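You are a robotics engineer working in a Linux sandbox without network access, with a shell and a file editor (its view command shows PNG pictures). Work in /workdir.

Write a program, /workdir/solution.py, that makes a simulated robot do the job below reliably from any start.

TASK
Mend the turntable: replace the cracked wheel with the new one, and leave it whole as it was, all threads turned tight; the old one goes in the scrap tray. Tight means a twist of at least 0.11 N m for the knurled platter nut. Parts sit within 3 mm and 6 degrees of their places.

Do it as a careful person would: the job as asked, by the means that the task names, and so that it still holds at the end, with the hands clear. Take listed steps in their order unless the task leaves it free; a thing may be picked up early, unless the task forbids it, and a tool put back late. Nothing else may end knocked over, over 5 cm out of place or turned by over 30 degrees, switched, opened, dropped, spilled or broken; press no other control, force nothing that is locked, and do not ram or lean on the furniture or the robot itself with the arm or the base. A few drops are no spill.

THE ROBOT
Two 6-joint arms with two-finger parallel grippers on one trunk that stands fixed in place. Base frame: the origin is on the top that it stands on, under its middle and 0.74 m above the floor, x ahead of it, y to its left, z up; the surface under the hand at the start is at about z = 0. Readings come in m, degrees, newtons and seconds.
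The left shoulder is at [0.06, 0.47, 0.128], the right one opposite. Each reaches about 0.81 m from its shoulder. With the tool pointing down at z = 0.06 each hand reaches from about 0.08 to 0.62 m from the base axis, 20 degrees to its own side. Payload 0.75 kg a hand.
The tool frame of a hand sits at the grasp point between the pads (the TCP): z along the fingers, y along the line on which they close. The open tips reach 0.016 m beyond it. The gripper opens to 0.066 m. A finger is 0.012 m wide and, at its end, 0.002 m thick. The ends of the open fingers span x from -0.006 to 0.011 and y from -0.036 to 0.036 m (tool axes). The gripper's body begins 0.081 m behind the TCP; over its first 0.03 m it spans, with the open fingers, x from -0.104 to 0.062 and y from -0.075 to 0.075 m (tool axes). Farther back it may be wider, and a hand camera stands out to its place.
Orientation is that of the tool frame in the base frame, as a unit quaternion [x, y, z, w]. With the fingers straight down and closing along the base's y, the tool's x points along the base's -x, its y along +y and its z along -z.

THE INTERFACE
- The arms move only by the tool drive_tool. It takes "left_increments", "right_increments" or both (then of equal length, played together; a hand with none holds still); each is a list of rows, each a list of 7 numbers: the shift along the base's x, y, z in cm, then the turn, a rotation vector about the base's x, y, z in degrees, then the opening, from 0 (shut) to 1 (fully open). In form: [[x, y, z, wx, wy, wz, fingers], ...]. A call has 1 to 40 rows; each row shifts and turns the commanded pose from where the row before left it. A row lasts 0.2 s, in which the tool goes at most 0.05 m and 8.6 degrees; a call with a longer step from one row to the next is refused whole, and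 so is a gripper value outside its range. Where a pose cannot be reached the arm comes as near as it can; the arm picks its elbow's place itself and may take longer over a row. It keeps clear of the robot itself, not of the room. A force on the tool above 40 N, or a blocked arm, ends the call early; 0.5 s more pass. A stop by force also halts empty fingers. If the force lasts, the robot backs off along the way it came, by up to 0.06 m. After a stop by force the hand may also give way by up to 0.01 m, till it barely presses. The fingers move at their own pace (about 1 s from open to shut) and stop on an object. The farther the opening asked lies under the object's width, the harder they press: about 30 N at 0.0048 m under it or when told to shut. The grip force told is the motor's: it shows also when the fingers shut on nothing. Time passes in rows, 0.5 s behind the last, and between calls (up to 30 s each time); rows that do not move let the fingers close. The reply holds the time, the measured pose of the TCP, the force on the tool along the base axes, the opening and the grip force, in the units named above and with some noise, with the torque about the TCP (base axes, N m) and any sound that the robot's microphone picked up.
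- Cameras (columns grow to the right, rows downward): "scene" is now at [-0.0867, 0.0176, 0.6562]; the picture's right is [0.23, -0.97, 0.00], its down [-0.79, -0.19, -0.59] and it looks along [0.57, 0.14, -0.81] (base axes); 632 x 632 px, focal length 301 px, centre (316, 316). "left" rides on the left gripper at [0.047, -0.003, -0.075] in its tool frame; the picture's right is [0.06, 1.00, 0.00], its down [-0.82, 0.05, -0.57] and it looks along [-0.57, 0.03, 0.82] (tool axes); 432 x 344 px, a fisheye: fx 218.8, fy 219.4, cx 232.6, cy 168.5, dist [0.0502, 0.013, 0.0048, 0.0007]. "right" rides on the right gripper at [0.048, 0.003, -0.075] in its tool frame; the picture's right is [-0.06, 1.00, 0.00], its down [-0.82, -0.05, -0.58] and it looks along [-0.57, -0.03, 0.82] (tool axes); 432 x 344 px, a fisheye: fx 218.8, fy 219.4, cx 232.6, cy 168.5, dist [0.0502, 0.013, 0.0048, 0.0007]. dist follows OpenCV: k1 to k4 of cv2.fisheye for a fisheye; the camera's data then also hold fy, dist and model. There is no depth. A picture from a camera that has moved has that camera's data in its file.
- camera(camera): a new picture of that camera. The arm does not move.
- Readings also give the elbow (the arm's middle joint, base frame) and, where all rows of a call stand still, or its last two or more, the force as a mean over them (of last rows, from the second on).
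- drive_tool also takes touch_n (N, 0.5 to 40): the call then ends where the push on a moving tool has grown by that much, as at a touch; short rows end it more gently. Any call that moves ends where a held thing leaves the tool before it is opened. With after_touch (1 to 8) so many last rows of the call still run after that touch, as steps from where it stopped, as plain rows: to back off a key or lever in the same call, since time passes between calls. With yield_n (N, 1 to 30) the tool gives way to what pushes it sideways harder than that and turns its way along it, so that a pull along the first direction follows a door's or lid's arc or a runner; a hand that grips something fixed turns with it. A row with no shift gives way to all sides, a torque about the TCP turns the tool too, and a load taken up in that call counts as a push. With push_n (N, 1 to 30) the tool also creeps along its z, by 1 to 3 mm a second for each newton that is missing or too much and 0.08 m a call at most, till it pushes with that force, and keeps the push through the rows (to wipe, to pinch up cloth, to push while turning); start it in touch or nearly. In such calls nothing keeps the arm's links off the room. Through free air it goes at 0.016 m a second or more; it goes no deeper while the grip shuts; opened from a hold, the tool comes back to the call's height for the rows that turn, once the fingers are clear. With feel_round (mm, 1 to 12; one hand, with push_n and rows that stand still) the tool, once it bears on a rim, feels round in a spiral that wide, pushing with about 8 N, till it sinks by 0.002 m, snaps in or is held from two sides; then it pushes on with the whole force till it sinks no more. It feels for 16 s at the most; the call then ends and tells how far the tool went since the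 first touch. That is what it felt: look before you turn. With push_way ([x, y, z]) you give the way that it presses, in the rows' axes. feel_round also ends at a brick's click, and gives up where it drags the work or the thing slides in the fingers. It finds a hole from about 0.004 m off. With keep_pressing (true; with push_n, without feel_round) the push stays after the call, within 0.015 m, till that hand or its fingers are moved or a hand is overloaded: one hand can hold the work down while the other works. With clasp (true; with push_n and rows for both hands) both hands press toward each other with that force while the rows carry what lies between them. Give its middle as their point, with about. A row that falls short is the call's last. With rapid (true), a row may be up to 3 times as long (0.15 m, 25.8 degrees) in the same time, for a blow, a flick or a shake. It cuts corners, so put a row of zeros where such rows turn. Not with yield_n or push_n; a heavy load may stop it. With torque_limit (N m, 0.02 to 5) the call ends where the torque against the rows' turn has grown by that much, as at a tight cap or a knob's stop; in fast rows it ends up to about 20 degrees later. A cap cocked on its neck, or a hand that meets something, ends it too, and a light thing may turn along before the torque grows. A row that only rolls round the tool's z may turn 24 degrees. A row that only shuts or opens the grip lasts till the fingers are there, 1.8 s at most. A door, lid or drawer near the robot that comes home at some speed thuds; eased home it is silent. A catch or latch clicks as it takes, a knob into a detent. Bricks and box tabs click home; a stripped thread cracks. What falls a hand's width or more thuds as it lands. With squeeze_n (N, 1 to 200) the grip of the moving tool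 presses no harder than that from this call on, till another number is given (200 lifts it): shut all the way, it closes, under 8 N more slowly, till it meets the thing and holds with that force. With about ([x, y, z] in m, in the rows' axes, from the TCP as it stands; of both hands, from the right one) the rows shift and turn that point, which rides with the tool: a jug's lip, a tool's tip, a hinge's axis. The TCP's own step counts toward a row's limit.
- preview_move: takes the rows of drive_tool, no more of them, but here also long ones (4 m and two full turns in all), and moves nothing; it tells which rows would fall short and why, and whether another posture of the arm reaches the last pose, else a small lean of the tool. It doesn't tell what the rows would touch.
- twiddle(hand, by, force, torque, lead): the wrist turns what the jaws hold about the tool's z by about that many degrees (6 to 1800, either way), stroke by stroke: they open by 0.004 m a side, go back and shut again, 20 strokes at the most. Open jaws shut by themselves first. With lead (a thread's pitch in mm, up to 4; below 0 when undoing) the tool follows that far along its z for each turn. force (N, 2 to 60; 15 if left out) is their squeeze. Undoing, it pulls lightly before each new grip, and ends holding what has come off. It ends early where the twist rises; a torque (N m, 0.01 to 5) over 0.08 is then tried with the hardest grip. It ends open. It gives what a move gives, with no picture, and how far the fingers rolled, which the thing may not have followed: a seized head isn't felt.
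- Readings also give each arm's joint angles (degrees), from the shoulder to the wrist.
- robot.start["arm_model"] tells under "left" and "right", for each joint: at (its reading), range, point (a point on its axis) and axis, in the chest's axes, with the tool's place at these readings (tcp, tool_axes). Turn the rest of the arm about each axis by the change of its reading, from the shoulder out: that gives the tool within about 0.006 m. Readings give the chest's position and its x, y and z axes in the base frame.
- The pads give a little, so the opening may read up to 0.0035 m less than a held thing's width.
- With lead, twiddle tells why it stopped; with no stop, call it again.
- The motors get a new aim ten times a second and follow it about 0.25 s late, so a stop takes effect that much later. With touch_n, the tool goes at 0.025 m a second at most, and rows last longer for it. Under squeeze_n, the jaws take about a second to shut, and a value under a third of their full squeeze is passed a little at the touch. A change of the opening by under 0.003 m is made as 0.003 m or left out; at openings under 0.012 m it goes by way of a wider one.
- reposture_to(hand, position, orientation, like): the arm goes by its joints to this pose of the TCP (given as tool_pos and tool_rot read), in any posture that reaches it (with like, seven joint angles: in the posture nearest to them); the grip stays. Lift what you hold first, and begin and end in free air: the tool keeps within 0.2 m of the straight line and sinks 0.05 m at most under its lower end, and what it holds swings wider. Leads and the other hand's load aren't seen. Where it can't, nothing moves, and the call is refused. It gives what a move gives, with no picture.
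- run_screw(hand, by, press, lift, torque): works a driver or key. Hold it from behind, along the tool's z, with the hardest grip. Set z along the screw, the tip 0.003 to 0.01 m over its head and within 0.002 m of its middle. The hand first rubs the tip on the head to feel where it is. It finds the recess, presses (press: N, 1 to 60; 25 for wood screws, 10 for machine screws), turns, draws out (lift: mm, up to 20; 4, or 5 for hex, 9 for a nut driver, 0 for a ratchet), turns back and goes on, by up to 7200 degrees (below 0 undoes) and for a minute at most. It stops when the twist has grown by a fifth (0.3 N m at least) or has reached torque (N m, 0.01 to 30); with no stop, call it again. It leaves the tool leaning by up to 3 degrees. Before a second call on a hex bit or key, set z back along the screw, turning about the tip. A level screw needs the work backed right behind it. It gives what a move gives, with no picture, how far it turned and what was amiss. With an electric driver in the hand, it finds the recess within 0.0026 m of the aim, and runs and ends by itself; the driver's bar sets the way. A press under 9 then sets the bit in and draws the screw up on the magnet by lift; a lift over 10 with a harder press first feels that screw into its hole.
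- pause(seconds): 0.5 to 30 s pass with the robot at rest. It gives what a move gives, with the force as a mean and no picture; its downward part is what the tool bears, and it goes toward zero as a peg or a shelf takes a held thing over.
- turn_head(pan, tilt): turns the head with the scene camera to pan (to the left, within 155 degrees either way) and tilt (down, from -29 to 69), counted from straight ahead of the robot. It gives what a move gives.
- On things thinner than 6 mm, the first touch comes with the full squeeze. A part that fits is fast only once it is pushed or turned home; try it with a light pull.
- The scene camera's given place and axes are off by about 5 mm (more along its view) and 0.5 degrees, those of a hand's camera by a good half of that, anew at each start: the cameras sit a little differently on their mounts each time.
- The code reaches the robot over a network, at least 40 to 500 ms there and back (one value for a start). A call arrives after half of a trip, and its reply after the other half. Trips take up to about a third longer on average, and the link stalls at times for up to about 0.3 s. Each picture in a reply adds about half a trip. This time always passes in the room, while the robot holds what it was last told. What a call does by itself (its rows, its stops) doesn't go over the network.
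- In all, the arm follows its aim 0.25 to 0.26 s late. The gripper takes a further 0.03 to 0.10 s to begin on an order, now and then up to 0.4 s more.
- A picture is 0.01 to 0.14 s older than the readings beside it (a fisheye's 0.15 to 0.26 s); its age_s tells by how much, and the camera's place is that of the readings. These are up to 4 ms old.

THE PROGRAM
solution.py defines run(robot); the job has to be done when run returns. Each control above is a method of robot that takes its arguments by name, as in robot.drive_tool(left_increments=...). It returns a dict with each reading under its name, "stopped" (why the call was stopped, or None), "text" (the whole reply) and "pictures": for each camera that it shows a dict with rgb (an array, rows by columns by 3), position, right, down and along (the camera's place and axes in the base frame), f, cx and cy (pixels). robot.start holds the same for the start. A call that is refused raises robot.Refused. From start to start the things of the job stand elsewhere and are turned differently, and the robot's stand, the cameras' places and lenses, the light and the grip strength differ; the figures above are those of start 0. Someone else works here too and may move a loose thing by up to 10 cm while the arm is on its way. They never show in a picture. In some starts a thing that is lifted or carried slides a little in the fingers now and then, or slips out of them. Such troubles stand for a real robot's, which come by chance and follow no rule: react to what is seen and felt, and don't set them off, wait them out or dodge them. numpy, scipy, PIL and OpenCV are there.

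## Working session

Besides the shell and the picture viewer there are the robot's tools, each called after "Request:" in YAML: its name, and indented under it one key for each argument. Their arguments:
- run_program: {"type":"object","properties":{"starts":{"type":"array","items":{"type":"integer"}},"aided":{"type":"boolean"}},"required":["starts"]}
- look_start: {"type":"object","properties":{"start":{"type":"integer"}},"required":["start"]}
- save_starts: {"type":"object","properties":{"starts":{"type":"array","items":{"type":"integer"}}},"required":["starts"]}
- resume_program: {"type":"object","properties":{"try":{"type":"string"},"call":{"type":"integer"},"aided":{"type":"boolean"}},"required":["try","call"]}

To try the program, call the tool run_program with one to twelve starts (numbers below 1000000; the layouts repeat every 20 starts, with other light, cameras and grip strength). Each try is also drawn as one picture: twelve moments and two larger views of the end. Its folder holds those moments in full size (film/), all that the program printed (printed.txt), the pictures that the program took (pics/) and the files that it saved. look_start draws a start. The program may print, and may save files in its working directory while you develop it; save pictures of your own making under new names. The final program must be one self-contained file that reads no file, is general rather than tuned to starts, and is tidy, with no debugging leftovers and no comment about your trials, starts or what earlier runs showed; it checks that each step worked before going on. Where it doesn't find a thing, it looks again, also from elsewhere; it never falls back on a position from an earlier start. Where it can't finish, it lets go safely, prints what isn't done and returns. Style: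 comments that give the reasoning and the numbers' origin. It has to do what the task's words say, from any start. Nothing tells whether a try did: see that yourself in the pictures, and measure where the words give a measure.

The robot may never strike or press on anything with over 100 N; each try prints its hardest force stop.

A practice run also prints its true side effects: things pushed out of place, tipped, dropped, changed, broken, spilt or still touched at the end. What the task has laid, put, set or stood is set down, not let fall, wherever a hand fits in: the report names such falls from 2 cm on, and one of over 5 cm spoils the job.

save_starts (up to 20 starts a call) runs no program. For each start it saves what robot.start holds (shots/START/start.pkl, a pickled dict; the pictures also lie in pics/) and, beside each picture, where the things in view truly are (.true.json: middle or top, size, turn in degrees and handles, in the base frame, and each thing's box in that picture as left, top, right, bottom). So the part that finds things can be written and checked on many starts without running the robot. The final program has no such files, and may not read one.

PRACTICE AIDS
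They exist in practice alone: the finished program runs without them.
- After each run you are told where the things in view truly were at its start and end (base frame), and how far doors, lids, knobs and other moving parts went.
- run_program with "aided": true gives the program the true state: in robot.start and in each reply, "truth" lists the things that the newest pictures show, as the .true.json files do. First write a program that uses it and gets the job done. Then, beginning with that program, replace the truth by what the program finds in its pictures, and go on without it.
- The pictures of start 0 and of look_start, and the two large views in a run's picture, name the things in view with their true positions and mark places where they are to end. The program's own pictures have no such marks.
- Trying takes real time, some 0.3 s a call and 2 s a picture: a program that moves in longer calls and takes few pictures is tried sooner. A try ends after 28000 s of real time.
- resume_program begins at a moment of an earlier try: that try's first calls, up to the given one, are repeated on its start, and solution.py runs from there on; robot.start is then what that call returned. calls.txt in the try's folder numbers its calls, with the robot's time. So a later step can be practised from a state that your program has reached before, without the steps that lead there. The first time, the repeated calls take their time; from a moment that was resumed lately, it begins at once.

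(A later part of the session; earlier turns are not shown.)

```bash
cd /workdir && cat src/d_arm.py
```

```text
# ---------------------------------------------------------------------------------------- the arms

FULL_OPENING = 0.066
TIPS = 0.016  # how far the fingertips reach beyond the tool's point
STILL = np.zeros(6)

# One finger's outline as the hand's camera sees it, in tool axes with y counted from the pad: the
# pad's edge, the tip and the back. Each has its two ends, the way out and a number of points.
FINGER_EDGES = [((-0.0040, 0.0005, 0.011), (-0.0241, 0.0060, -0.043), (0, -1, 0), 30),
                ((-0.0014, 0.0, 0.016), (0.0051, 0.0, 0.016), (0, 0, 1), 5),
                ((0.0084, 0.0037, 0.012), (0.0151, 0.0190, -0.023), (1, 0, 0), 20)]
FINGER_COVER = MM * np.array([(-32, 8, -60), (-24, 6, -43), (-3, 0, 16), (8, 0, 16), (8, 2, 16),
                              (15, 19, -23), (24, 24, -28), (26, 60, -40), (0, 90, -70)])


def on_fingers(points, width):
    """A finger's points on both fingers at an opening."""
    return [(np.asarray(points) + [0, width / 2, 0]) * [1, side, 1] for side in (1, -1)]


def finger_outlines(width):
    outlines = [line(*ends, way, count, between(is_dark))
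                for start, end, outward, count in FINGER_EDGES
                for ends, way in zip(on_fingers([start, end], width), on_fingers(outward, 0))]
    return lambda eye: outlines


class Chain:
    """An arm's six joints, from the model that the robot gives."""

    JOINTS = [0, 1, 3, 4, 5, 6]  # the model's third joint is fixed

    def __init__(self, model, chest):
        self.rest = np.array(model["at"])[self.JOINTS]
        self.points = np.array(model["point"])[self.JOINTS] + chest
        self.axes = unit(np.array(model["axis"])[self.JOINTS])
        tool_axes = Rotation.from_matrix(np.transpose(model["tool_axes"])).as_matrix()
        self.tool = pose(np.array(model["tcp"]) + chest, tool_axes)

    def forward(self, angles):
        """The tool's pose, and its shift and turn for a degree of each joint."""
        links = [np.eye(4)]
        for point, spin in zip(self.points, turn(self.axes * (angles - self.rest)[:, None])):
            links.append(links[-1] @ pose(point - spin @ point, spin))
        tool = links[-1] @ self.tool
        axes = np.array([link[:3, :3] @ axis for link, axis in zip(links, self.axes)])
        levers = tool[:3, 3] - [place(link, point) for link, point in zip(links, self.points)]
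        return tool, np.hstack([np.radians(np.cross(axes, levers)), axes]).T

    def solve(self, target, angles):
        """The joint angles near the given ones that put the tool at a pose."""
        for _ in range(30):
            tool, rates = self.forward(angles)
            step = np.linalg.solve(rates, difference(target, tool))
            angles = angles + step / max(1, abs(step).max() / 15)
            if abs(step).max() < 0.02:
                return angles
        raise Trouble("a pose is out of the arm's reach")


def difference(target, tool):
    """The shift and the turn, about the base's axes, from one pose to another."""
    return np.r_[target[:3, 3] - tool[:3, 3], turn_vector(target[:3, :3] @ tool[:3, :3].T)]


class Stopped(Trouble):
    """The robot ended a move early."""


class Hand:
    """One arm with its gripper and camera.

    Its joints stick, and their gears have play. Both are taken up by ending every approach with
    each joint turning the same way; a pose then repeats within a millimetre.
    """

    FRICTION = np.array([0.15, 0.6, 0.35, 0.25, 0.22, 0.1])  # how far each joint trails its aim
    STIFFNESS = np.array([2.6, 3.5, 3.5, 0.9, 0.9, 0.06])  # N m for a degree
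    # The ways that shoulder, elbow and wrist turn as the tool sinks; the two joints that swing it
    # sideways work against each other.
    INWARD = np.array([1, 1, 1, -1, -1, 0])
    LEAD = 1.8  # degrees of run-up, more than the gears' play
    STRETCH = 0.595  # shoulder to wrist, with the elbow still bent by 22 degrees
    WRIST = 0.200  # wrist to tool
    EASY_REACH = 0.56  # with the fingers straight down and the arm not yet near its full stretch

    def __init__(self, robot, side):
        self.robot, self.side = robot, side
        self.chain = Chain(robot.start["arm_model"][side], np.array(robot.start["chest position"]))
        self.shoulder = self.chain.points[1]
        # True joint angles less the readings: about a degree at shoulder and elbow, more at the wrist.
        self.offsets = np.zeros(6)
        self.doubt = np.diag(np.square([0.01, 0.5, 0.5, 2.5, 2.0, 2.5]))
        self.shift = np.zeros(3)  # the error in position that the offsets left at the last look
        self.way = np.ones(6)  # the way each joint last turned
        self.opening, self.lean = 1.0, 0.0
        self.sounds = ""  # what the microphone has picked up during this hand's moves
        self.gains = self.mount = None
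        self.held = self.hold = None  # the part in the fingers, and its pose in the tool's frame
        self.read(robot.start)
        self.aim = self.as_read  # the robot's commanded pose
        self.yaw = heading(-self.tool[:3, 0])
        self.settle()

    def read(self, reply):
        self.reply = reply
        self.sounds += reply.get("heard", "")
        self.width = reply[self.side + "_grip_width"]
        self.force = np.array(reply[self.side + "_force"])
        self.torque = np.array(reply[self.side + "_torque"])
        self.as_read = pose(reply[self.side + "_tool_pos"],
                            Rotation.from_quat(reply[self.side + "_tool_rot"]).as_matrix())
        # The tool's pose is read more finely than the joint angles are.
        self.angles = self.chain.solve(self.as_read, np.array(reply[self.side + "_joint angles"])[Chain.JOINTS])

    def settle(self):
        """Take the arm's place as its goal: what the aim lies beyond that and the friction is sag."""
        self.goal = self.angles
        self.sag = self.chain.solve(self.aim, self.angles) - self.angles - self.way * self.FRICTION

    def tool_at(self, angles):
        return pose(self.shift) @ self.chain.forward(angles + self.offsets)[0]

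    def angles_for(self, tool, near):
        return self.chain.solve(pose(-self.shift) @ tool, near + self.offsets) - self.offsets

    @property
    def tool(self):
        """Where the tool truly is, as far as that is known."""
        return self.tool_at(self.angles)

    @property
    def position(self):
        return self.tool[:3, 3]

    @property
    def roll(self):
        """The wrist's angle, anticlockwise from above."""
        return self.angles[5] * np.sign(self.chain.forward(self.angles)[1][5, 5])

    def azimuth(self, position):
        return heading(position - self.shoulder)

    def reach(self, position):
        return norm((position - self.shoulder)[..., :2])

    def lean_for(self, position):
        """How far the fingers must swing out, away from the shoulder, to reach a position."""
        out = position - self.shoulder
        for lean in np.arange(0, 60, 0.25):
            back = self.WRIST * np.array([np.sin(np.radians(lean)), -np.cos(np.radians(lean))])
            if norm([norm(out[:2]), out[2]] - back) <= self.STRETCH:
                return lean
        return 90.0

    def stance(self, position, yaw, lean=0.0):
        swing = max(lean, self.lean_for(position)) * np.cross(toward(self.azimuth(position)), UP)
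        return pose(position, turn(swing) @ pointing(yaw))

    # ---- seeing

    def calibrate(self):
        """Find the camera's true place on the hand from the outlines of the fingers."""
        views = []
        for width in (0.026, 0.046, FULL_OPENING):
            self.open(width)
            data = self.robot.camera(camera=self.side)["pictures"][self.side]
            self.gains = colour_gains(Picture(data))
            views.append((Picture(data, self.gains), finger_outlines(self.width)))
        given = inverse(self.as_read) @ views[-1][0].camera
        fit = fit_outlines(views, given, (0.003,) * 3 + (0.4,) * 3, (28, 14, 8, 4, 2, 2), given[:3, 3])
        if fit.share < 0.5:
            raise Trouble(f"the {self.side} camera does not show the fingers clearly")
        self.mount = fit.camera

    def look(self):
        picture = Picture(self.robot.camera(camera=self.side)["pictures"][self.side], self.gains)
        picture.camera = self.tool @ self.mount
        for corners in on_fingers(FINGER_COVER, self.width):
            border = np.linspace(corners, np.roll(corners, -1, axis=0), 6, axis=1).reshape(-1, 3)
            picture.cover(picture.pixels(border, self.mount))
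        return picture

    def learn(self, seen):
        """Correct the joint offsets by the tool's height and axes as seen against the case.

        It is a Kalman step. Gear play leaves 2 mm and 0.3 degrees of tilt that offsets cannot
        explain, and the case's heading is known within a degree.
        """
        tool, rates = self.chain.forward(self.angles + self.offsets)
        miss, rates = difference(seen, tool)[2:], rates[2:]
        self.doubt = self.doubt + np.diag(np.square([0, 0.03, 0.03, 0.15, 0.15, 0.5]))
        noise = np.diag(np.square([0.002, 0.3, 0.3, 1.0]))
        gain = self.doubt @ rates.T @ np.linalg.inv(rates @ self.doubt @ rates.T + noise)
        self.offsets = self.offsets + gain @ miss
        self.doubt = self.doubt - gain @ rates @ self.doubt

    # ---- moving

    def play(self, rows, **options):
        """Send rows of shifts and turns, and keep track of the aim. Returns why it stopped, or None."""
        for first in range(0, len(rows), 40):
            batch = np.array(rows[first:first + 40], float)
            increments = [[*row, self.opening] for row in (batch * [100, 100, 100, 1, 1, 1]).tolist()]
            self.read(self.robot.drive_tool(**{self.side + "_increments": increments}, **options))
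            if self.reply["stopped"]:
                self.aim = self.as_read
                self.settle()
                return self.reply["stopped"]
            for row in batch:
                self.aim = pose(self.aim[:3, 3] + row[:3], turn(row[3:]) @ self.aim[:3, :3])
        return None

    def anchor(self):
        """Make the aim exactly known: at the start and after a stop it is so only within a degree."""
        self.read(self.robot.reposture_to(hand=self.side, position=self.aim[:3, 3].tolist(),
                                          orientation=Rotation.from_matrix(self.aim[:3, :3]).as_quat().tolist(),
                                          like=self.reply[self.side + "_joint angles"]))
        self.settle()

    def drive(self, path, still=1, touching=False):
        """Run through joint angles, one row each, aiming ahead of each joint by its friction.

        In free air what the arm falls short by is sag. When touching, it is the strain that
        presses, and the next move starts by taking it off.
        """
        aim, rows = self.aim, []
        for angles in path:
            ahead = (angles - self.goal) * self.way
            self.way = np.where(ahead < -0.25, -self.way, self.way)
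            self.goal = np.where((ahead > 0) | (ahead < -0.25), angles, self.goal)
            before, aim = aim, self.chain.forward(self.goal + self.way * self.FRICTION + self.sag)[0]
            step = difference(aim, before)
            count = int(max(norm(step[:3]) / 0.048, norm(step[3:]) / 8.4)) + 1
            rows += [step / count] * count
        stopped = self.play(rows + [STILL] * still)
        if stopped:
            raise Stopped(stopped)
        if not touching:
            self.settle()

    def path(self, *stops, speed=0.15):
        """Joint angles along straight lines through stops of position, yaw and lean, eased at each."""
        angles, path = self.goal, []
        here = self.tool_at(angles)[:3, 3]
        roll, lean = wrap(self.yaw - self.azimuth(here)), self.lean
        for position, self.yaw, self.lean in stops:
            # The wrist's roll is counted from the arm's own heading, so it never passes its end stops.
            new_roll = wrap(self.yaw - self.azimuth(position))
            swing = abs(new_roll - roll) + abs(self.lean - lean) + abs(wrap(self.azimuth(position) - self.azimuth(here)))
            count = int(1.5 * max(norm(position - here) / (0.2 * speed), swing / 8)) + 2
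            for t in np.linspace(0, 1, count + 1)[1:]:
                t = t * t * (3 - 2 * t)
                point = here + t * (position - here)
                yaw = self.azimuth(point) + roll + t * (new_roll - roll)
                angles = self.angles_for(self.stance(point, yaw, lean + t * (self.lean - lean)), angles)
                path.append(angles)
            here, roll, lean = position, new_roll, self.lean
        return path

    def go(self, *stops, speed=0.15):
        self.drive(self.path(*stops, speed=speed))

    def rise(self, height, speed=0.05):
        self.go((self.position + height * UP, self.yaw, self.lean), speed=speed)

    def arrive(self, *stops, speed=0.15):
        """Go through stops, to the last by a run-up from 2 cm above, which takes up friction and play."""
        position, yaw, lean = stops[-1]
        path = self.path(*stops[:-1], (position + 0.02 * UP, yaw, lean), speed=speed)
        angles = self.angles_for(self.stance(position, yaw, lean), path[-1])
        # It stops a little short, so that what is left can be done without turning a joint back.
        self.drive(path + [angles - self.INWARD * short for short in (self.LEAD + 0.4, 1.3, 0.7, 0.4)])
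        self.creep(position)

    def step_toward(self, position):
        """The joint angles that come nearest to a position without turning any joint back."""
        wanted = self.angles_for(self.stance(position, self.yaw, self.lean), self.goal) - self.goal
        # A millimetre sideways counts as much as 2 mm of height or 2.5 degrees of tilt.
        rates = self.chain.forward(self.goal)[1][:5] * np.array([1000, 1000, 500, 0.4, 0.4])[:, None]
        return self.goal + self.INWARD * nnls(rates * self.INWARD, rates @ wanted)[0]

    def creep(self, position, within=0.0012):
        """Make the last small or downward way to a position, by the readings, at 3 cm a second."""
        for _ in range(5):
            miss, angles = position - self.position, self.step_toward(position)
            if (norm(miss[:2]) < within and miss[2] > -0.001) or abs(angles - self.goal).max() < 0.04:
                return
            self.drive(np.linspace(self.goal, angles, int(norm(miss) / 0.006) + 2)[1:], touching=True)
            if self.force[2] > 12:  # friction alone reads up to 6 N
                raise Trouble(f"the {self.side} hand has met something on its way down")
            self.settle()

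    def press(self, position, force=5.0, step=0.002):
        """Sink toward a position in steps. Returns whether something pushed back with that force."""
        free = np.clip(self.force[2], 0, 5)  # the friction shows as a push from below
        for z in np.arange(self.tool_at(self.goal)[2, 3] - step, position[2] - step, -step):
            if self.lean:
                angles = self.angles_for(self.stance(at_height(position, z), self.yaw, self.lean), self.goal)
            else:
                angles = self.step_toward(at_height(position, z))
            self.drive([angles], touching=True)
            if self.force[2] - free > force:
                return True
        self.settle()
        return False

    def strain(self, force):
        """Bring the force's reading up to 8 N nearer to a push straight down (below 0: a pull).

        The arm is far stiffer along its length than across, so each joint is given its share of the torque.
        """
        missing, before = force * UP - self.force, self.angles
        missing *= min(0.7, 8 / norm(missing))
        torques = -missing @ np.degrees(self.chain.forward(before)[1][:3])
        aim = self.chain.forward(self.chain.solve(self.aim, before) + torques / self.STIFFNESS)[0]
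        stopped = self.play([difference(aim, self.aim) / 2] * 2 + [STILL] * 2)
        if stopped:
            raise Stopped(stopped)
        self.way = np.where(abs(self.angles - before) > 0.15, np.sign(self.angles - before), self.way)

    def bear_down(self, force):
        """Press down with a force; the friction adds 4 N to its reading."""
        for _ in range(10):
            if self.force[2] > force + 4:
                return
            self.strain(force + 6)
        raise Trouble(f"the {self.side} hand finds nothing to press on")

    def pull(self, force):
        """Pull up with a force at most. Returns whether the hand came free; it then rises 12 mm."""
        start = self.position
        for _ in range(12):
            self.strain(-force - 7)
            if self.position[2] > start[2] + 0.005:
                self.settle()
                self.go((start + 0.012 * UP, self.yaw, self.lean), speed=0.03)
                return True
            if self.force[2] < -force - 5:  # going up, the friction reads as 5 N
                break
        self.relax()
        return False

    def feel(self, width, force):
        """Let the robot feel round for the hole in a spiral, and push what it holds down it."""
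        self.play([STILL] * 2, push_n=force, feel_round=width / MM)
        self.aim = self.as_read
        self.settle()

    def relax(self):
        """Take the strain off: the aim goes to the middle of each joint's friction."""
        aim = self.chain.forward(self.angles + self.sag)[0]
        self.play([difference(aim, self.aim) / 3] * 3)
        self.goal = self.angles

    def roll_to(self, angle, step=24.0, **options):
        """Turn the wrist alone: about the aim's own axis no other joint moves."""
        by = angle - self.roll
        count = int(abs(by) / step) + 1
        stopped = self.play([np.r_[0, 0, 0, -self.aim[:3, 2] * by / count]] * count, **options)
        self.goal = np.r_[self.goal[:5], self.angles[5]]
        self.yaw = heading(-self.tool[:3, 0])
        return stopped

    def open(self, width, **options):
        self.opening = float(min(width / FULL_OPENING, 1.0))
        self.play([STILL], **options)
```

```bash
cd /workdir && cat src/e_bench.py src/z_debug.py
```

```text
# ---------------------------------------------------------------------------------- what is where

MAP_STEP = 0.005
# The hand's bulk from the robot's description, in tool axes: the camera, the corners of the rail,
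# and the box on the far side, which grows wider farther back.
HAND_BODY = MM * np.array([(62, 0, -68), (30, 75, -81), (30, -75, -81), (-30, 75, -81), (-30, -75, -81),
                           (-104, 25, -85), (-104, -25, -85), (-135, 25, -130), (-135, -25, -130)])
FINGER_FLANK = MM * np.array([(-3, 2, 16), (8, 2, 16), (15, 19, -23), (-17, 19, -23), (24, 40, -50), (-26, 40, -50)])
ROOM = 0.016  # the fingers open by this much more than a part is wide


class Bench:
    """The case, the tray and the parts on the table, and the room between them."""

    def __init__(self, picture, case):
        """Map the bare table and what stands tall, from a picture of the scene."""
        self.case, self.tray = case, find_tray(picture, case)
        self.seated = [OLD_WHEEL, CAP, PLATTER, NUT]
        self.loose = {}  # where the parts stand that are neither seated, held nor lost
        points = grid(WORK_LOW, WORK_HIGH, 0.0, MAP_STEP)
        colours, seen = picture.from_above(points)
        taken = ndimage.binary_opening(~(is_table(colours) & seen), np.ones((2, 2)))
        hidden = behind_case(points, picture.camera[:3, 3], case)
        self.bare = ndimage.distance_transform_edt(np.pad(~(taken | hidden), 1))[1:-1, 1:-1] * MAP_STEP
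        if self.tray is not None:
            taken &= beyond_box(points, self.tray, TRAY_HALF) > 0.03
        # What the case hides is taken to be like the nearest place in view.
        taken = taken[tuple(ndimage.distance_transform_edt(hidden, return_indices=True)[1])]
        taken = ndimage.binary_closing(taken, iterations=2)
        # Whatever else is wider than a wheel is the leaflet, the robot or the table's end.
        tall = ndimage.binary_opening(taken, np.ones((11, 11))) & (beyond_box(points, case, CASE_HALF) > 0.02)
        self.tall = ndimage.distance_transform_edt(~tall) * MAP_STEP

    @staticmethod
    def on_map(values, points):
        cells = (np.atleast_2d(points)[..., :2] - WORK_LOW) / MAP_STEP
        return ndimage.map_coordinates(values, np.moveaxis(cells, -1, 0), order=1, mode="nearest")

    def seat(self, part):
        return place(self.case, part.seat)

    def spot(self, part):
        """Where a part stands, or None."""
        return self.seat(part) if part in self.seated else self.loose.get(part)

    def forget(self, part):
        self.loose.pop(part, None)
        self.seated = [other for other in self.seated if other is not part]

    def level(self, point, part):
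        """The height of what would carry a part at a point."""
        platter = self.spot(PLATTER)
        if part is not PLATTER and platter is not None and norm((point - platter)[:2]) < PLATTER.radius:
            return platter[2] + MAT_Z
        if beyond_box(point, self.case, CASE_HALF) < 0:
            return DECK_Z
        return TRAY_FLOOR_Z if self.tray is not None and beyond_box(point, self.tray, TRAY_HALF) < 0 else 0.0

    def hints(self, picture, part, low, high, step):
        """Places on the table, the deck or the platter where a picture seems to show a part, with their scores."""
        platter, eye, found = self.spot(PLATTER), picture.camera[:3, 3], []
        for z in [0.0, DECK_Z] + ([] if platter is None else [platter[2] + MAT_Z]):
            for spot, score in candidates(picture, part, z, low, high, step):
                level = self.level(spot, part)
                # The leaflet has drawings of the parts.
                if abs(level - z) < 0.005 and self.on_map(self.tall, spot)[0] > 0.01 and (
                        z > 0 or not behind_case(spot + 0.02 * UP, eye, self.case)):
                    found.append((at_height(spot, level), score))
        return found

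    def obstacles(self, points, but=None):
        """For each low thing on the table, the points' level distance from it and its top's height."""
        strip = (CASE_HALF[0] - 0.015 - TONE_ARM_X) / 2
        tone_arm = self.case @ pose([TONE_ARM_X + strip, 0, 0])
        things = [(beyond_box(points, self.case, CASE_HALF), DECK_Z),
                  (beyond_box(points, tone_arm, [strip, DECK_HALF[1]]), TONE_ARM_Z)]
        posts = [(self.seat(PLATTER), 0.005, SPINDLE_TIP_Z), (self.seat(PLATTER), COLLAR_RADIUS, COLLAR[2]),
                 (place(self.case, MOTOR), 0.003, CAP.seat[2])]
        if self.tray is not None:
            things.append((abs(beyond_box(points, self.tray, TRAY_HALF)), TRAY_RIM_Z))
        for part in (NUT, PLATTER, CAP, OLD_WHEEL, NEW_WHEEL):
            spot = self.spot(part)
            if spot is not None and part is not but:
                posts += [(spot, part.width / 2, spot[2] + part.height),
                          (spot, part.radius, spot[2] + min(part.height, MAT_Z))]
        return things + [(norm((points - spot)[..., :2]) - radius, top) for spot, radius, top in posts]

    def free_spot(self, part, hands, near):
        """A bare place on the table or the deck for a part, in easy reach of the hands and with room for them."""
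        points = grid(WORK_LOW, WORK_HIGH, 0.0, MAP_STEP)
        on_deck = beyond_box(points, self.case, DECK_HALF) < -part.radius - 0.015
        points[on_deck, 2] = DECK_Z
        lack = np.maximum(part.radius + 0.02 - self.bare, part.radius + 0.09 - self.tall)
        lack[on_deck] = 0.08 - norm((points - self.seat(CAP))[on_deck, :2])  # the work at the pin needs room
        for distance, top in self.obstacles(points, but=part):
            # The fingers widen by about half of their height.
            need = part.radius + 0.025 + 0.5 * (top - points[..., 2])
            lack = np.maximum(lack, np.where(top > points[..., 2], need - distance, 0))
        if self.tray is not None:
            lack[beyond_box(points, self.tray, TRAY_HALF) < 0] = 1
        cost = norm((points - near)[..., :2]) + 10 * np.maximum(lack, 0)
        cost += 3 * np.maximum(0.14 - points[..., 0], 0)  # what slips near the table's edge may roll off
        for hand in hands:
            reach = hand.reach(points)
            cost += np.interp(reach, [0, 0.24, 0.50, hand.EASY_REACH - 0.01, 1], [2.4, 0, 0, 0.1, 5])
        return points.reshape(-1, 3)[cost.argmin()]

    def best_yaw(self, hand, part, position):
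        """The yaw that leaves the hand most room round a part, with the wrist rolled least."""
        bulk = np.concatenate([HAND_BODY] + on_fingers(FINGER_FLANK, part.width + ROOM))
        lean = hand.lean_for(position)

        def merit(roll):
            points = place(hand.stance(position, hand.azimuth(position) + roll), bulk)
            gaps = [np.maximum(distance, points[:, 2] - top) for distance, top in self.obstacles(points, but=part)
                    if top > position[2] - TIPS]
            # The leaflet leans back by a third of its height; its foot is mapped within 2 cm.
            gap = np.min(gaps + [self.on_map(self.tall, points) + np.minimum(points[:, 2] / 3 - 0.04, 0)])
            uneven = part.width * np.sin(np.radians(lean)) * abs(np.sin(np.radians(roll)))
            return min(gap, 0.02) - 2 * uneven - abs(roll) * 2e-5

        return hand.azimuth(position) + max(range(-150, 151, 10), key=merit)


import pickle, base64, traceback, os
np.set_printoptions(precision=2, suppress=True, linewidth=220)
PARTS = {p.name: p for p in (NUT, PLATTER, CAP, OLD_WHEEL, NEW_WHEEL)}
TRACE = open('trace.txt', 'w')
def note(*a):
    print(*a, file=TRACE, flush=True)
class Proxy:
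    def __init__(s, robot, n):
        s.robot, s.n, s.start, s.Refused, s.job, s.truth, s.last = robot, n, robot.start, robot.Refused, None, {}, robot.start
    def __getattr__(s, name):
        def f(**kw):
            r = getattr(s.robot, name)(**kw); s.n += 1
            who = [x.name for x in traceback.extract_stack()[:-1] if x.name not in ('play', 'call', 'drive', 'run', 'w', '<module>', '_run_code', 'see', 'look')][-3:]
            if name == 'camera':
                note(f"{s.n:4d} cam {kw['camera']} {'/'.join(who)}")
                for t in r.get('truth', []):
                    if 'centre' in t:
                        v = (tuple(t['centre']), t.get('yaw'), t.get('tilt'))
                        if s.truth.get(t['name']) != v: note('        TRUTH', t['name'], *v)
                        s.truth[t['name']] = v
                return r
            if 'time' not in r:
                note(f'{s.n:4d}', name, r['text']); return r
            s.last = r
            if 'heard' in r['text']: note('        HEARD', repr(r.get('heard')))
            k = 'right' if 'right_increments' in kw or kw.get('hand') == 'right' else 'left'
            ex = [l[:420] for l in r['text'].split('\n') if l and not l.startswith(('left', 'right', 'chest', 'head', 'time'))]
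            o = {a: b for a, b in kw.items() if 'increments' not in a and name != 'reposture_to'}
            note(f"{s.n:4d} {r['time']:6.1f} {k[0].upper()} {'/'.join(who)} n={len(kw.get(k + '_increments', []))} p={np.array(r[k+'_tool_pos'])*1000} F={r[k+'_force']} Tz={r[k+'_torque'][2]} w={r[k+'_grip_width']*1000:.1f} q6={r[k+'_joint angles'][6]}", o or '', r['stopped'] or '', ex or '')
            return r
        return f
def wrap_method(cls, name, after):
    f = getattr(cls, name)
    def w(self, *a, **k):
        r = f(self, *a, **k); after(self, r, *a, **k); return r
    setattr(cls, name, w)
_fit = fit_outlines
FITS = []
def fit_outlines(views, camera, spread, reaches, pivot=(0, 0, 0)):
    r = _fit(views, camera, spread, reaches, pivot)
    note('        fit', r.points, round(r.share, 2), 'moved', (inverse(r.camera) @ np.r_[pivot, 1] - inverse(camera) @ np.r_[pivot, 1])[:3] * 1000, turn_vector(r.camera[:3, :3] @ camera[:3, :3].T))
    p, o = views[-1]; sc = 2
    im = cv2.resize(np.clip(p.rgb[:, :, ::-1], 0, 255).astype(np.uint8), None, fx=sc, fy=sc, interpolation=cv2.INTER_CUBIC)
    for ol in o(r.camera[:3, 3]):
        for u in (p.pixels(ol.points, r.camera) + .5) * sc - .5:
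            if np.abs(u).max() < 5000: cv2.circle(im, (int(round(u[0])), int(round(u[1]))), 1, (255, 0, 255), -1)
        for u in (find_edges(p, r.camera, ol, 2)[1] + .5) * sc - .5: cv2.circle(im, (int(round(u[0])), int(round(u[1]))), 1, (0, 255, 0), -1)
    FITS.append(1); cv2.imwrite(f'fit_{PROXY[0].n:04d}_{len(FITS):03d}.jpg', im, [cv2.IMWRITE_JPEG_QUALITY, 80])
    return r
PROXY = []
LOOKS = {}
wrap_method(Hand, 'look', lambda h, r: LOOKS.__setitem__(PROXY[0].n, dict(side=h.side, camera=r.camera.copy(), mount=h.mount, gains=h.gains, width=h.width, angles=h.angles, hold=h.hold, held=h.held and h.held.name, case=PROXY[0].job.bench.case.copy(), seated=[p.name for p in PROXY[0].job.bench.seated])))
wrap_method(Hand, 'creep', lambda h, r, p, *a, **k: note('        creep miss', (p - h.position) * 1000))
wrap_method(Hand, 'press', lambda h, r, *a, **k: note('        press', r, 'at', h.position * 1000, 'goal', h.tool_at(h.goal)[:3, 3] * 1000))
wrap_method(Hand, 'pull', lambda h, r, *a, **k: note('        pull', r, 'at', h.position * 1000, 'goal', h.tool_at(h.goal)[:3, 3] * 1000))
wrap_method(Job, 'proud', lambda j, r: note('        proud', round(r * 1000, 1)))
wrap_method(Bench, 'free_spot', lambda b, r, p, *a: note('        free_spot', p.name, r * 1000))
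def _sc(j, r, h):
    t = inverse(j.bench.case) @ h.tool
    note('        case', j.bench.case[:2, 3] * 1000, round(heading(j.bench.case[:3, 0]), 1), 'tool in case', t[:3, 3] * 1000, 'tilt', np.degrees(t[:2, 2]), 'offs', h.offsets, 'shift', h.shift * 1000)
wrap_method(Job, 'see_case', _sc)
wrap_method(Job, 'see_part', lambda j, r, h, p, s: note('        part', p.name, *(() if r is None else (r * 1000, 'in tool', place(inverse(h.tool), r) * 1000, 'dz', round(h.shift[2] * 1000, 1)))))
_fp = fit_part
LASTFIT = [None]
def fit_part(picture, *a, **k):
    r = _fp(picture, *a, **k); LASTFIT[0] = None if r is None else inverse(picture.camera) @ r; return r
wrap_method(Job, 'see_held', lambda j, r, h, p: note('        held', r, h.held.name, h.hold[:3, 3] * 1000, 'tilt', None if LASTFIT[0] is None else np.degrees((h.mount @ LASTFIT[0])[:2, 2]), 'off seat', (place(inverse(j.bench.case) @ h.tool, h.hold[:3, 3]) - h.held.seat) * 1000))
def dump(job, i):
    d = dict(i=i, n=job.robot.n, job={k: v for k, v in job.__dict__.items() if k not in ('robot', 'left', 'right', 'hands', 'bench')}, start={k: v for k, v in job.robot.start.items() if k not in ('pictures', 'truth')})
    d['start'].update({k: v for k, v in job.robot.last.items() if k not in ('pictures', 'truth')})
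    for h in job.hands:
        d[h.side] = {k: (v.name if k == 'held' and v else v) for k, v in h.__dict__.items() if k not in ('robot', 'chain', 'reply')}
    if job.bench:
        b = d['bench'] = dict(job.bench.__dict__); b['seated'] = [p.name for p in b['seated']]; b['loose'] = {p.name: v for p, v in b['loose'].items()}
        for k in ('bare', 'tall'): b[k] = np.minimum(b[k] * 1000, 255).astype(np.uint8)
    pickle.dump(d, open(f'state_{i}.pkl', 'wb'))
def run(robot):
    import zlib
    d = pickle.loads(zlib.decompress(base64.b64decode(STATE))) if STATE else None
    P = Proxy(robot, d['n'] if d else 0); PROXY.append(P)
    if d: P.start = d['start']
    job = P.job = Job(P)
    if d:
        job.__dict__.update(d['job'])
        for h in job.hands:
            h.__dict__.update(d[h.side]); h.held = PARTS.get(h.held)
        b = job.bench = Bench.__new__(Bench); b.__dict__.update(d['bench'])
        b.seated = [PARTS[p] for p in b.seated]; b.loose = {PARTS[p]: v for p, v in b.loose.items()}; b.bare = b.bare / 1000; b.tall = b.tall / 1000
    try:
        for i, step in enumerate(job.steps()):
            if d and i < d['i']: continue
            dump(job, i)
            if i >= LAST: break
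            note('=====', i, step.__name__, 'call', P.n)
            for attempt in range(TRIES):
                try:
                    if attempt: job.recover()
                    step(); break
                except Trouble as e:
                    note('TROUBLE', e, [x.name for x in traceback.extract_tb(e.__traceback__) if x.name != 'w'][1:]); print('trouble', i, P.n, str(e)[:90])
                    if attempt == TRIES - 1: raise
        else: dump(job, i + 1)
        extra(job)
        print('END', P.n)
    except Exception as e:
        note(traceback.format_exc()); print('FAILED', repr(e)[:200])
        try:
            P.camera(camera='left'); P.camera(camera='scene')
        except Exception: pass
    pickle.dump(LOOKS, open('looks.pkl', 'wb'))
def extra(job): pass
TRIES = 3
```

```bash
cd /workdir && cat src/f_job.py
```

```text
# ----------------------------------------------------------------------------------------- the job

# The hand as a body of revolution: radius, and height above the fingertips.
HAND_PROFILE = [(0.045, 0.0), (0.065, 0.035), (0.085, 0.065), (0.12, 0.082)]
STROKE = 162  # the wrist's roll to either side; its end stops are at 175
PITCH = 0.001  # of the nut's thread
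# From over these points a hand's camera covers all that the arms can reach.
LOOKOUTS = [np.array([x, y, 0.0]) for y in (0.05, 0.30, 0.55, -0.20, -0.45) for x in (0.15, 0.32)]


class Job:
    def __init__(self, robot):
        self.robot = robot
        self.left, self.right = self.hands = Hand(robot, "left"), Hand(robot, "right")
        self.gains = self.bench = None

    def other(self, hand):
        return self.right if hand is self.left else self.left

    def nearer(self, spot):
        return min(self.hands, key=lambda hand: hand.reach(spot))

    def hand_for(self, spot, wanted):
        return wanted if wanted.reach(spot) < wanted.EASY_REACH else self.nearer(spot)

    # ---- moving about

    def travel(self, hand, position, yaw):
        """Go to a pose, passing 2 cm over whatever lies on the way."""
        here, stops = hand.position, []
        if norm((position - here)[:2]) > 0.02 or abs(wrap(yaw - hand.yaw)) > 10:
            profile = HAND_PROFILE + ([(hand.held.radius + 0.02, -hand.held.tips)] if hand.held else [])
            tops = [top - above for distance, top in self.bench.obstacles(np.linspace(here, position, 60))
                    for radius, above in profile if distance.min() < radius]
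            z = max(max(tops, default=0.0) + TIPS + 0.02, position[2] + 0.02)
            if here[2] < z - 0.003:
                stops.append((at_height(here, z), hand.yaw, hand.lean))
            if z > position[2] + 0.025:
                stops.append((at_height(position, z), yaw, 0.0))
        hand.arrive(*stops, (position, yaw, 0.0), speed=0.10 if hand.held else 0.18)

    def withdraw(self, hand):
        """Lift a hand and take it to the side, ahead of its shoulder."""
        rest = hand.shoulder + [0.25, 0.0, 0.10]
        if norm(hand.position - rest) > 0.03:
            lift = [(at_height(hand.position, 0.18), hand.yaw, hand.lean)] if hand.position[2] < 0.17 else []
            hand.go(*lift, (rest, 0.0, 0.0), speed=0.2)

    def overlook(self, spot):
        """Bring the nearer empty hand to where its camera has a spot in full view, and return that hand."""
        hand = min(self.hands, key=lambda hand: (hand.held is not None, hand.reach(spot)))
        self.withdraw(self.other(hand))
        if hand.held is None:
            hand.open(FULL_OPENING)
        out = toward(hand.azimuth(spot))
        position = at_height(hand.shoulder + np.clip(hand.reach(spot) - 0.04, 0.2, 0.54) * out, 0.19)
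        self.travel(hand, position, self.bench.best_yaw(hand, NEW_WHEEL, position))
        return hand

    # ---- looking

    def overview(self):
        """A picture of the scene with the arms out of the way."""
        for hand in self.hands:
            self.withdraw(hand)
        data = self.robot.camera(camera="scene")["pictures"]["scene"]
        if self.gains is None:
            self.gains = colour_gains(Picture(data))
        return Picture(data, self.gains)

    def see_case(self, hand):
        """Look at the case, and put the hand's idea of its own pose right by it. Returns the picture."""
        bench, picture = self.bench, hand.look()
        past_held = deepcopy(picture)
        if hand.held:
            body = [rim(on_axis(z), hand.held.radius + 0.002, None).points for z in (0, hand.held.height)]
            pixels = picture.pixels(place(hand.hold, np.concatenate(body)), hand.mount)
            past_held.cover(cv2.convexHull(pixels.astype(np.float32)))
        camera = inverse(bench.case) @ picture.camera
        top = next((part for part in (PLATTER, OLD_WHEEL, NEW_WHEEL) if part in bench.seated), None)
        tilt = 0.7 + np.sqrt(hand.doubt[3, 3])
        # A narrow search is not led astray by other edges; a wide one bridges the arm's first errors.
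        fit = max((fit_outlines([(past_held, case_outlines(top))], camera, (0.008,) * 3 + (tilt, tilt, 3),
                                reaches, camera[:3, 3]) for reaches in ((8, 5, 3, 2), (32, 20, 12, 7, 4, 2))),
                  key=lambda fit: fit.points)
        if fit.points < 45 or fit.share < 0.3:
            raise Trouble("the turntable is not where it was")
        seen = bench.case @ fit.camera @ inverse(hand.mount)
        hand.learn(seen)
        # Arm and scene camera agree within 2 cm; anything beyond that is the case's own move.
        shift = hand.shift + seen[:3, 3] - hand.position
        hand.shift = at_height(np.clip(shift, -0.02, 0.02), shift[2])
        bench.case[:3, 3] += hand.shift - shift
        picture.camera = bench.case @ fit.camera
        return picture

    def see_part(self, hand, part, spot):
        """Look for a part that is not held, at a spot or within 20 cm of it. Returns where it stands, or None."""
        bench = self.bench
        picture = self.see_case(hand) if spot[2] >= DECK_Z else hand.look()
        if part in bench.seated:
            return bench.spot(part)
        bench.forget(part)
        hints = bench.hints(picture, part, spot - 0.2, spot + 0.2, 0.004 if part is PLATTER else 0.0015)
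        for guess, _ in sorted(hints, key=lambda hint: norm(hint[0] - spot)):
            doubt = 0.0003 if spot[2] >= DECK_Z else 0.004
            seen = fit_part(picture, part, pose(guess), (0.005, 0.005, doubt, 1, 1, 0.01), (10, 6, 4, 2, 2))
            if seen is not None:
                hand.shift[2] += guess[2] - seen[2, 3]  # the part's size in the picture gives the hand's height
                bench.loose[part] = at_height(seen[:3, 3], guess[2])
                break
        return bench.spot(part)

    def see_held(self, hand, picture):
        """Measure how the part lies in the fingers, since it may slide. Returns whether it lies square."""
        part = hand.held
        if hand.width < part.width / 2:
            raise Trouble(f"the {part.name} has slipped out of the fingers")
        tool = picture.camera @ inverse(hand.mount)
        seen = fit_part(picture, part, tool @ hand.hold, (0.002, 0.001, 0.002, 1, 2, 0.01), (12, 7, 4, 2, 2))
        if seen is None:
            return False
        seen = inverse(tool) @ seen
        hand.hold[:3, 3] = seen[:3, 3]
        return seen[2, 2] < -np.cos(np.radians(5))

    def see_tray(self, hand):
        picture = hand.look()
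        fit = fit_outlines([(picture, tray_outlines)], inverse(self.bench.tray) @ picture.camera,
                           (0.015, 0.015, 0.002, 0.5, 0.5, 6), (36, 20, 10, 5, 2))
        if fit.points < 35:
            self.bench.tray = None
            raise Trouble("the tray is not where it was")
        self.bench.tray = upright(picture.camera @ inverse(fit.camera))

    def scene_hints(self, picture, part):
        """The places where a picture of the scene may show a part, the likeliest first."""
        hints = self.bench.hints(picture, part, WORK_LOW, WORK_HIGH, 0.004 if part is PLATTER else 0.002)
        return [spot for spot, _ in sorted(hints, key=lambda hint: -hint[1])]

    def locate(self, part):
        """Where a part stands. A lost one is sought where the scene camera hints at it, then everywhere."""
        if self.bench.spot(part) is None:
            for spot in self.scene_hints(self.overview(), part)[:3] + LOOKOUTS:
                if self.see_part(self.overlook(spot), part, at_height(spot, 0)) is not None:
                    break
            else:
                raise Trouble(f"the {part.name} is nowhere in sight")
        return self.bench.spot(part)

    def locate_tray(self):
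        bench, lookouts = self.bench, iter(LOOKOUTS)
        if bench.tray is None:
            bench.tray = find_tray(self.overview(), bench.case)
        while bench.tray is None:
            spot = next(lookouts, None)
            if spot is None:
                raise Trouble("the tray is nowhere in sight")
            bench.tray = find_tray(self.overlook(spot).look(), bench.case)
        return bench.tray[:3, 3]

    # ---- handling

    def grip_point(self, part, spot, yaw):
        """The tool's position for taking a part: 2 mm aside puts it on the middle of the pads.

        The nut is turned, so it has to be on the wrist's axis.
        """
        return spot + (part.tips + TIPS) * UP + (0.0 if part is NUT else 0.002) * toward(yaw)

    def seat_yaw(self, part):
        """At the pin the fingers keep clear of the motor's shaft, and the camera has motor and spindle in view."""
        azimuth = self.left.azimuth(self.bench.seat(part))
        if part in (NUT, PLATTER):
            return azimuth
        return azimuth + np.clip(wrap(heading(-self.bench.case[:3, 1]) - azimuth), -STROKE, STROKE)

    def reach_round(self, hand, part, yaw=None):
        """Bring the open fingers round a part, looking as they come nearer. Returns where it stands."""
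        def see():
            seen = self.see_part(hand, part, spot)
            if seen is None or (hand.lean_for(seen) > 8 and self.nearer(seen) is not hand):
                raise Trouble(f"the {part.name} is not where it was")
            return seen

        hand.open(part.width + ROOM)
        over = (part.height - part.tips + 0.012) * UP
        spot, free_yaw = self.bench.spot(part), yaw is None
        for look in range(7):
            if free_yaw and (look == 0 or norm((spot - hand.position)[:2]) > 0.02):
                yaw = self.bench.best_yaw(hand, part, self.grip_point(part, spot, 0))
            self.travel(hand, self.grip_point(part, spot, yaw) + over + (0.015 * UP if look == 0 else 0), yaw)
            spot = see()
            aim = self.grip_point(part, spot, yaw)
            tilt = norm(turn_vector(hand.tool[:3, :3] @ hand.stance(aim, yaw)[:3, :3].T)[:2])
            if norm((aim - hand.position)[:2]) < 0.003 and tilt < 1 + 0.5 * look:
                break
        hand.creep(aim + 0.004 * UP)
        spot = see()
        if norm((self.grip_point(part, spot, yaw) - hand.position)[:2]) > 0.007:
            raise Trouble(f"the {part.name} is not between the fingers")
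        hand.creep(self.grip_point(part, spot, yaw), within=0.0008)
        return spot

    def grip(self, hand, part, spot, squeeze=200):
        hand.open(0, squeeze_n=squeeze)
        if abs(hand.width - part.width + 0.0015) > 0.003:  # the pads give by 0 to 3.5 mm
            raise Trouble(f"the fingers missed the {part.name}")
        hand.held, hand.hold = part, inverse(hand.tool) @ pose(spot)
        hand.hold[1, 3] = 0.0  # the fingers centre it

    def take(self, hand, part):
        self.withdraw(self.other(hand))
        seated = part in self.bench.seated
        self.grip(hand, part, self.reach_round(hand, part, self.seat_yaw(part) if seated else None))
        self.bench.forget(part)
        hand.rise(0.012 + part.depth * seated)

    def fetch(self, hand, part):
        """Get a part squarely into a hand. If it is too far or lies askew, it is set down and taken anew."""
        for _ in range(3):
            if all(h.held is not part for h in self.hands):
                self.take(self.hand_for(self.locate(part), hand), part)
            holder = hand if hand.held is part else self.other(hand)
            if self.see_held(holder, holder.look()) and holder is hand:
                return
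            between_arms = at_height(self.left.shoulder + self.right.shoulder, 0) / 2 + [0.2, 0, 0]
            near = hand.position if holder is hand else between_arms
            self.set_down(holder, self.bench.free_spot(part, {hand, holder}, near))
        raise Trouble(f"the {part.name} does not lie square in the fingers")

    def over(self, hand, spot, yaw):
        """The tool's position that puts the held part on a spot."""
        near = abs(wrap(yaw - hand.yaw)) < 5 and norm((spot - hand.position)[:2]) < 0.02
        return spot - (hand.tool if near else hand.stance(spot + TIPS * UP, yaw))[:3, :3] @ hand.hold[:3, 3]

    def let_go(self, hand):
        part = hand.held
        hand.relax()
        hand.open(part.width + ROOM)
        hand.held = None
        hand.rise(part.height - part.tips + 0.015)

    def set_down(self, hand, spot, yaw=None):
        part = hand.held
        self.withdraw(self.other(hand))
        if yaw is None:
            yaw = self.bench.best_yaw(hand, part, self.grip_point(part, spot, 0))
        aim = self.over(hand, spot, yaw)
        self.travel(hand, aim + 0.010 * UP, yaw)
        if not hand.press(aim - 0.015 * UP):
            raise Trouble(f"nothing takes the {part.name}'s weight")
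        self.bench.loose[part] = at_height(place(hand.tool, hand.hold[:3, 3]), spot[2])
        self.let_go(hand)

    def park(self, part, near):
        """Set a part down out of the way, where the left hand finds it again."""
        self.fetch(self.left, part)
        self.set_down(self.left, self.bench.free_spot(part, [self.left], near))

    def proud(self):
        """How far the part in the left hand stands above its seat."""
        return place(self.left.tool, self.left.hold[:3, 3])[2] - self.left.held.seat[2]

    def slide_on(self, roll=0):
        """Line the left hand's part up with its pin, and lower it till something stops it."""
        hand, part = self.left, self.left.held
        yaw = self.seat_yaw(part) + roll

        def aim(above):
            return self.over(hand, self.bench.seat(part) + above * UP, yaw)

        def look():
            # The platter hides the case from the camera; the cap does not show against the brass wheel.
            picture = hand.look() if part is PLATTER else self.see_case(hand)
            if part is not CAP and not self.see_held(hand, picture):
                raise Trouble(f"the {part.name} has turned in the fingers")

        self.withdraw(self.right)
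        for _ in range(5):
            self.travel(hand, aim(part.depth + 0.015), yaw)
            look()
            if norm((aim(0) - hand.position)[:2]) < 0.002:
                break
        hand.creep(aim(part.depth + 0.005), within=0.0008)
        look()
        hand.creep(aim(part.depth + 0.001), within=0.0005)
        hand.press(aim(-0.008))

    # ---- the steps

    def prepare(self):
        """Find the things, and each camera's place on its hand."""
        # The head first looks a little to the left, where the arms leave most in view.
        for pan, tilt in ((10, 56), (35, 50), (-20, 50)):
            self.robot.turn_head(pan=pan, tilt=tilt)
            picture = self.overview()
            case = find_case(picture)
            if case is not None:
                break
        else:
            raise Trouble("the turntable is not in sight")
        self.bench = Bench(picture, case)
        for spot in self.scene_hints(picture, NEW_WHEEL)[:1]:
            self.bench.loose[NEW_WHEEL] = spot
        for hand in self.hands:
            hand.anchor()
            hand.calibrate()

    def unscrew(self):
        """Turn the nut anticlockwise stroke by stroke, till a light pull lifts it off."""
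        hand, yaw = self.left, self.seat_yaw(NUT)
        self.travel(hand, self.bench.seat(NUT) + 0.075 * UP, yaw)
        self.see_case(hand)
        spot = self.reach_round(hand, NUT, yaw)
        hand.relax()
        for stroke in range(14):
            hand.roll_to(-STROKE)
            self.grip(hand, NUT, spot)
            hand.roll_to(STROKE)
            spot = spot + 2 * STROKE / 360 * PITCH * UP
            hand.hold = inverse(hand.tool) @ pose(spot)
            if stroke >= 6 and hand.pull(5):  # the thread is 6 turns long
                return self.bench.forget(NUT)
            hand.open(NUT.width + 0.010)
            hand.held = None
        raise Trouble("the nut does not come off")

    def remove_nut(self):
        if NUT in self.bench.seated:
            self.unscrew()
        self.park(NUT, (self.bench.seat(NUT) + self.left.shoulder + [0.25, 0, 0]) / 2)

    def remove_platter(self):
        self.park(PLATTER, self.left.shoulder + [0.28, 0.0, 0.0])

    def brace_pose(self, back, up):
        """A pose of the right hand with its fingertips near the place where it holds the case down."""
        hand, case = self.right, self.bench.case
        side = np.clip(wrap(heading(hand.shoulder - self.bench.seat(CAP)) - heading(case[:3, 0])), -12, 40)
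        tip = place(case, PIN + DECK_Z * UP + 0.115 * toward(side))
        yaw = hand.azimuth(tip)
        lean = max(33.0, hand.lean_for(tip + 0.01 * UP))
        return tip - hand.stance(tip, yaw, lean)[:3, :3] @ [0.008, 0, TIPS] - back * toward(yaw) + up * UP, yaw, lean

    def pull_cap_braced(self):
        """Pull the cap with up to 28 N, more than the case's weight holds: the right hand presses it down."""
        left, right, middle = self.left, self.right, self.bench.case[:3, 3]
        self.withdraw(left)
        yaw = right.azimuth(middle)
        self.travel(right, middle - 0.13 * toward(yaw) + 0.19 * UP, yaw)
        self.see_case(right)
        right.go(self.brace_pose(0.07, 0.06))
        right.open(0)
        # The left hand's slim side, with the camera, faces the right hand.
        self.grip(left, CAP, self.reach_round(left, CAP, right.azimuth(self.bench.seat(CAP))))
        right.go(self.brace_pose(0.02, 0.05), self.brace_pose(0.0, 0.03), self.brace_pose(0.0, 0.008), speed=0.08)
        if not right.press(self.brace_pose(0.0, -0.015)[0]):
            raise Trouble("the right hand does not meet the deck")
        right.bear_down(22)
        freed = left.pull(28)
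        if freed:
            self.bench.forget(CAP)
        right.relax()
        right.go(self.brace_pose(0.0, 0.03), self.brace_pose(0.02, 0.05), self.brace_pose(0.07, 0.07), speed=0.08)
        self.withdraw(right)
        if not freed:
            raise Trouble("the cap does not come off")

    def remove_cap(self):
        hand = self.left
        if CAP in self.bench.seated:
            self.grip(hand, CAP, self.reach_round(hand, CAP, self.seat_yaw(CAP)))
            if not hand.pull(10):  # the case begins to tip at about 18 N
                self.let_go(hand)
                self.pull_cap_braced()
            self.bench.forget(CAP)
        self.park(CAP, place(self.bench.case, [-0.085, 0.05, 0.0]))

    def scrap_wheel(self):
        bench = self.bench
        hand = self.hand_for(self.locate_tray(), self.left)
        self.fetch(hand, OLD_WHEEL)
        self.withdraw(self.other(hand))
        # The fingers open along the tray's length.
        yaw = min(heading(bench.tray[:3, 1]) + np.array([0, 180]),
                  key=lambda yaw: abs(wrap(yaw - hand.azimuth(bench.tray[:3, 3]))))
        self.travel(hand, bench.tray[:3, 3] + 0.09 * UP, yaw)
        self.see_tray(hand)
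        self.set_down(hand, at_height(bench.tray[:3, 3], TRAY_FLOOR_Z), yaw)
        spot = self.see_part(hand, OLD_WHEEL, bench.spot(OLD_WHEEL))
        if spot is None or beyond_box(spot, bench.tray, TRAY_HALF) > -OLD_WHEEL.radius:
            raise Trouble("the cracked wheel is not in the tray")

    def fit_loosely(self, part):
        """Put the part in the left hand on its pin, and let go of it."""
        self.slide_on()
        if self.proud() > 0.002:
            self.left.feel(0.003, 8)
        if self.proud() > 0.003:
            raise Trouble(f"the {part.name} does not go down its pin")
        self.bench.seated.append(part)
        self.let_go(self.left)

    def fit_wheel(self):
        self.fetch(self.left, NEW_WHEEL)
        self.fit_loosely(NEW_WHEEL)

    def fit_cap(self):
        hand = self.left
        self.fetch(hand, CAP)
        self.slide_on()
        hand.sounds = ""
        hand.feel(0.003, 26)
        if "snap" not in hand.sounds:
            raise Trouble("the cap does not snap on")
        self.bench.seated.append(CAP)
        self.let_go(hand)

    def fit_platter(self):
        hand = self.left
        spot = self.bench.seat(PLATTER) + (PLATTER.depth + 0.015) * UP
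        for _ in range(2):
            self.travel(hand, self.grip_point(PLATTER, spot, self.seat_yaw(PLATTER)), self.seat_yaw(PLATTER))
            self.see_case(hand)
        shift = hand.shift.copy()
        self.fetch(hand, PLATTER)
        hand.shift = shift
        self.fit_loosely(PLATTER)

    def place_nut(self):
        self.fetch(self.left, NUT)
        self.slide_on(STROKE)

    def steps(self):
        return [self.prepare, self.remove_nut, self.remove_platter, self.remove_cap, self.scrap_wheel,
                self.fit_wheel, self.fit_cap, self.fit_platter, self.place_nut]

    def recover(self):
        """After a trouble: let go of what is fast on the case, note what was lost, draw back and look again."""
        for hand in self.hands:
            hand.relax()
            part = hand.held
            if part is not None and (part in self.bench.seated or hand.width < part.width - 0.005):
                hand.held = None
            if hand.held is None:
                hand.open(min(hand.width + ROOM, FULL_OPENING))
        for hand in (self.right, self.left):
            self.withdraw(hand)
            hand.anchor()
        picture = self.overview()
        if self.bench is not None:
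            case = find_case(picture, self.bench.case)
            self.bench.case = self.bench.case if case is None else case
```

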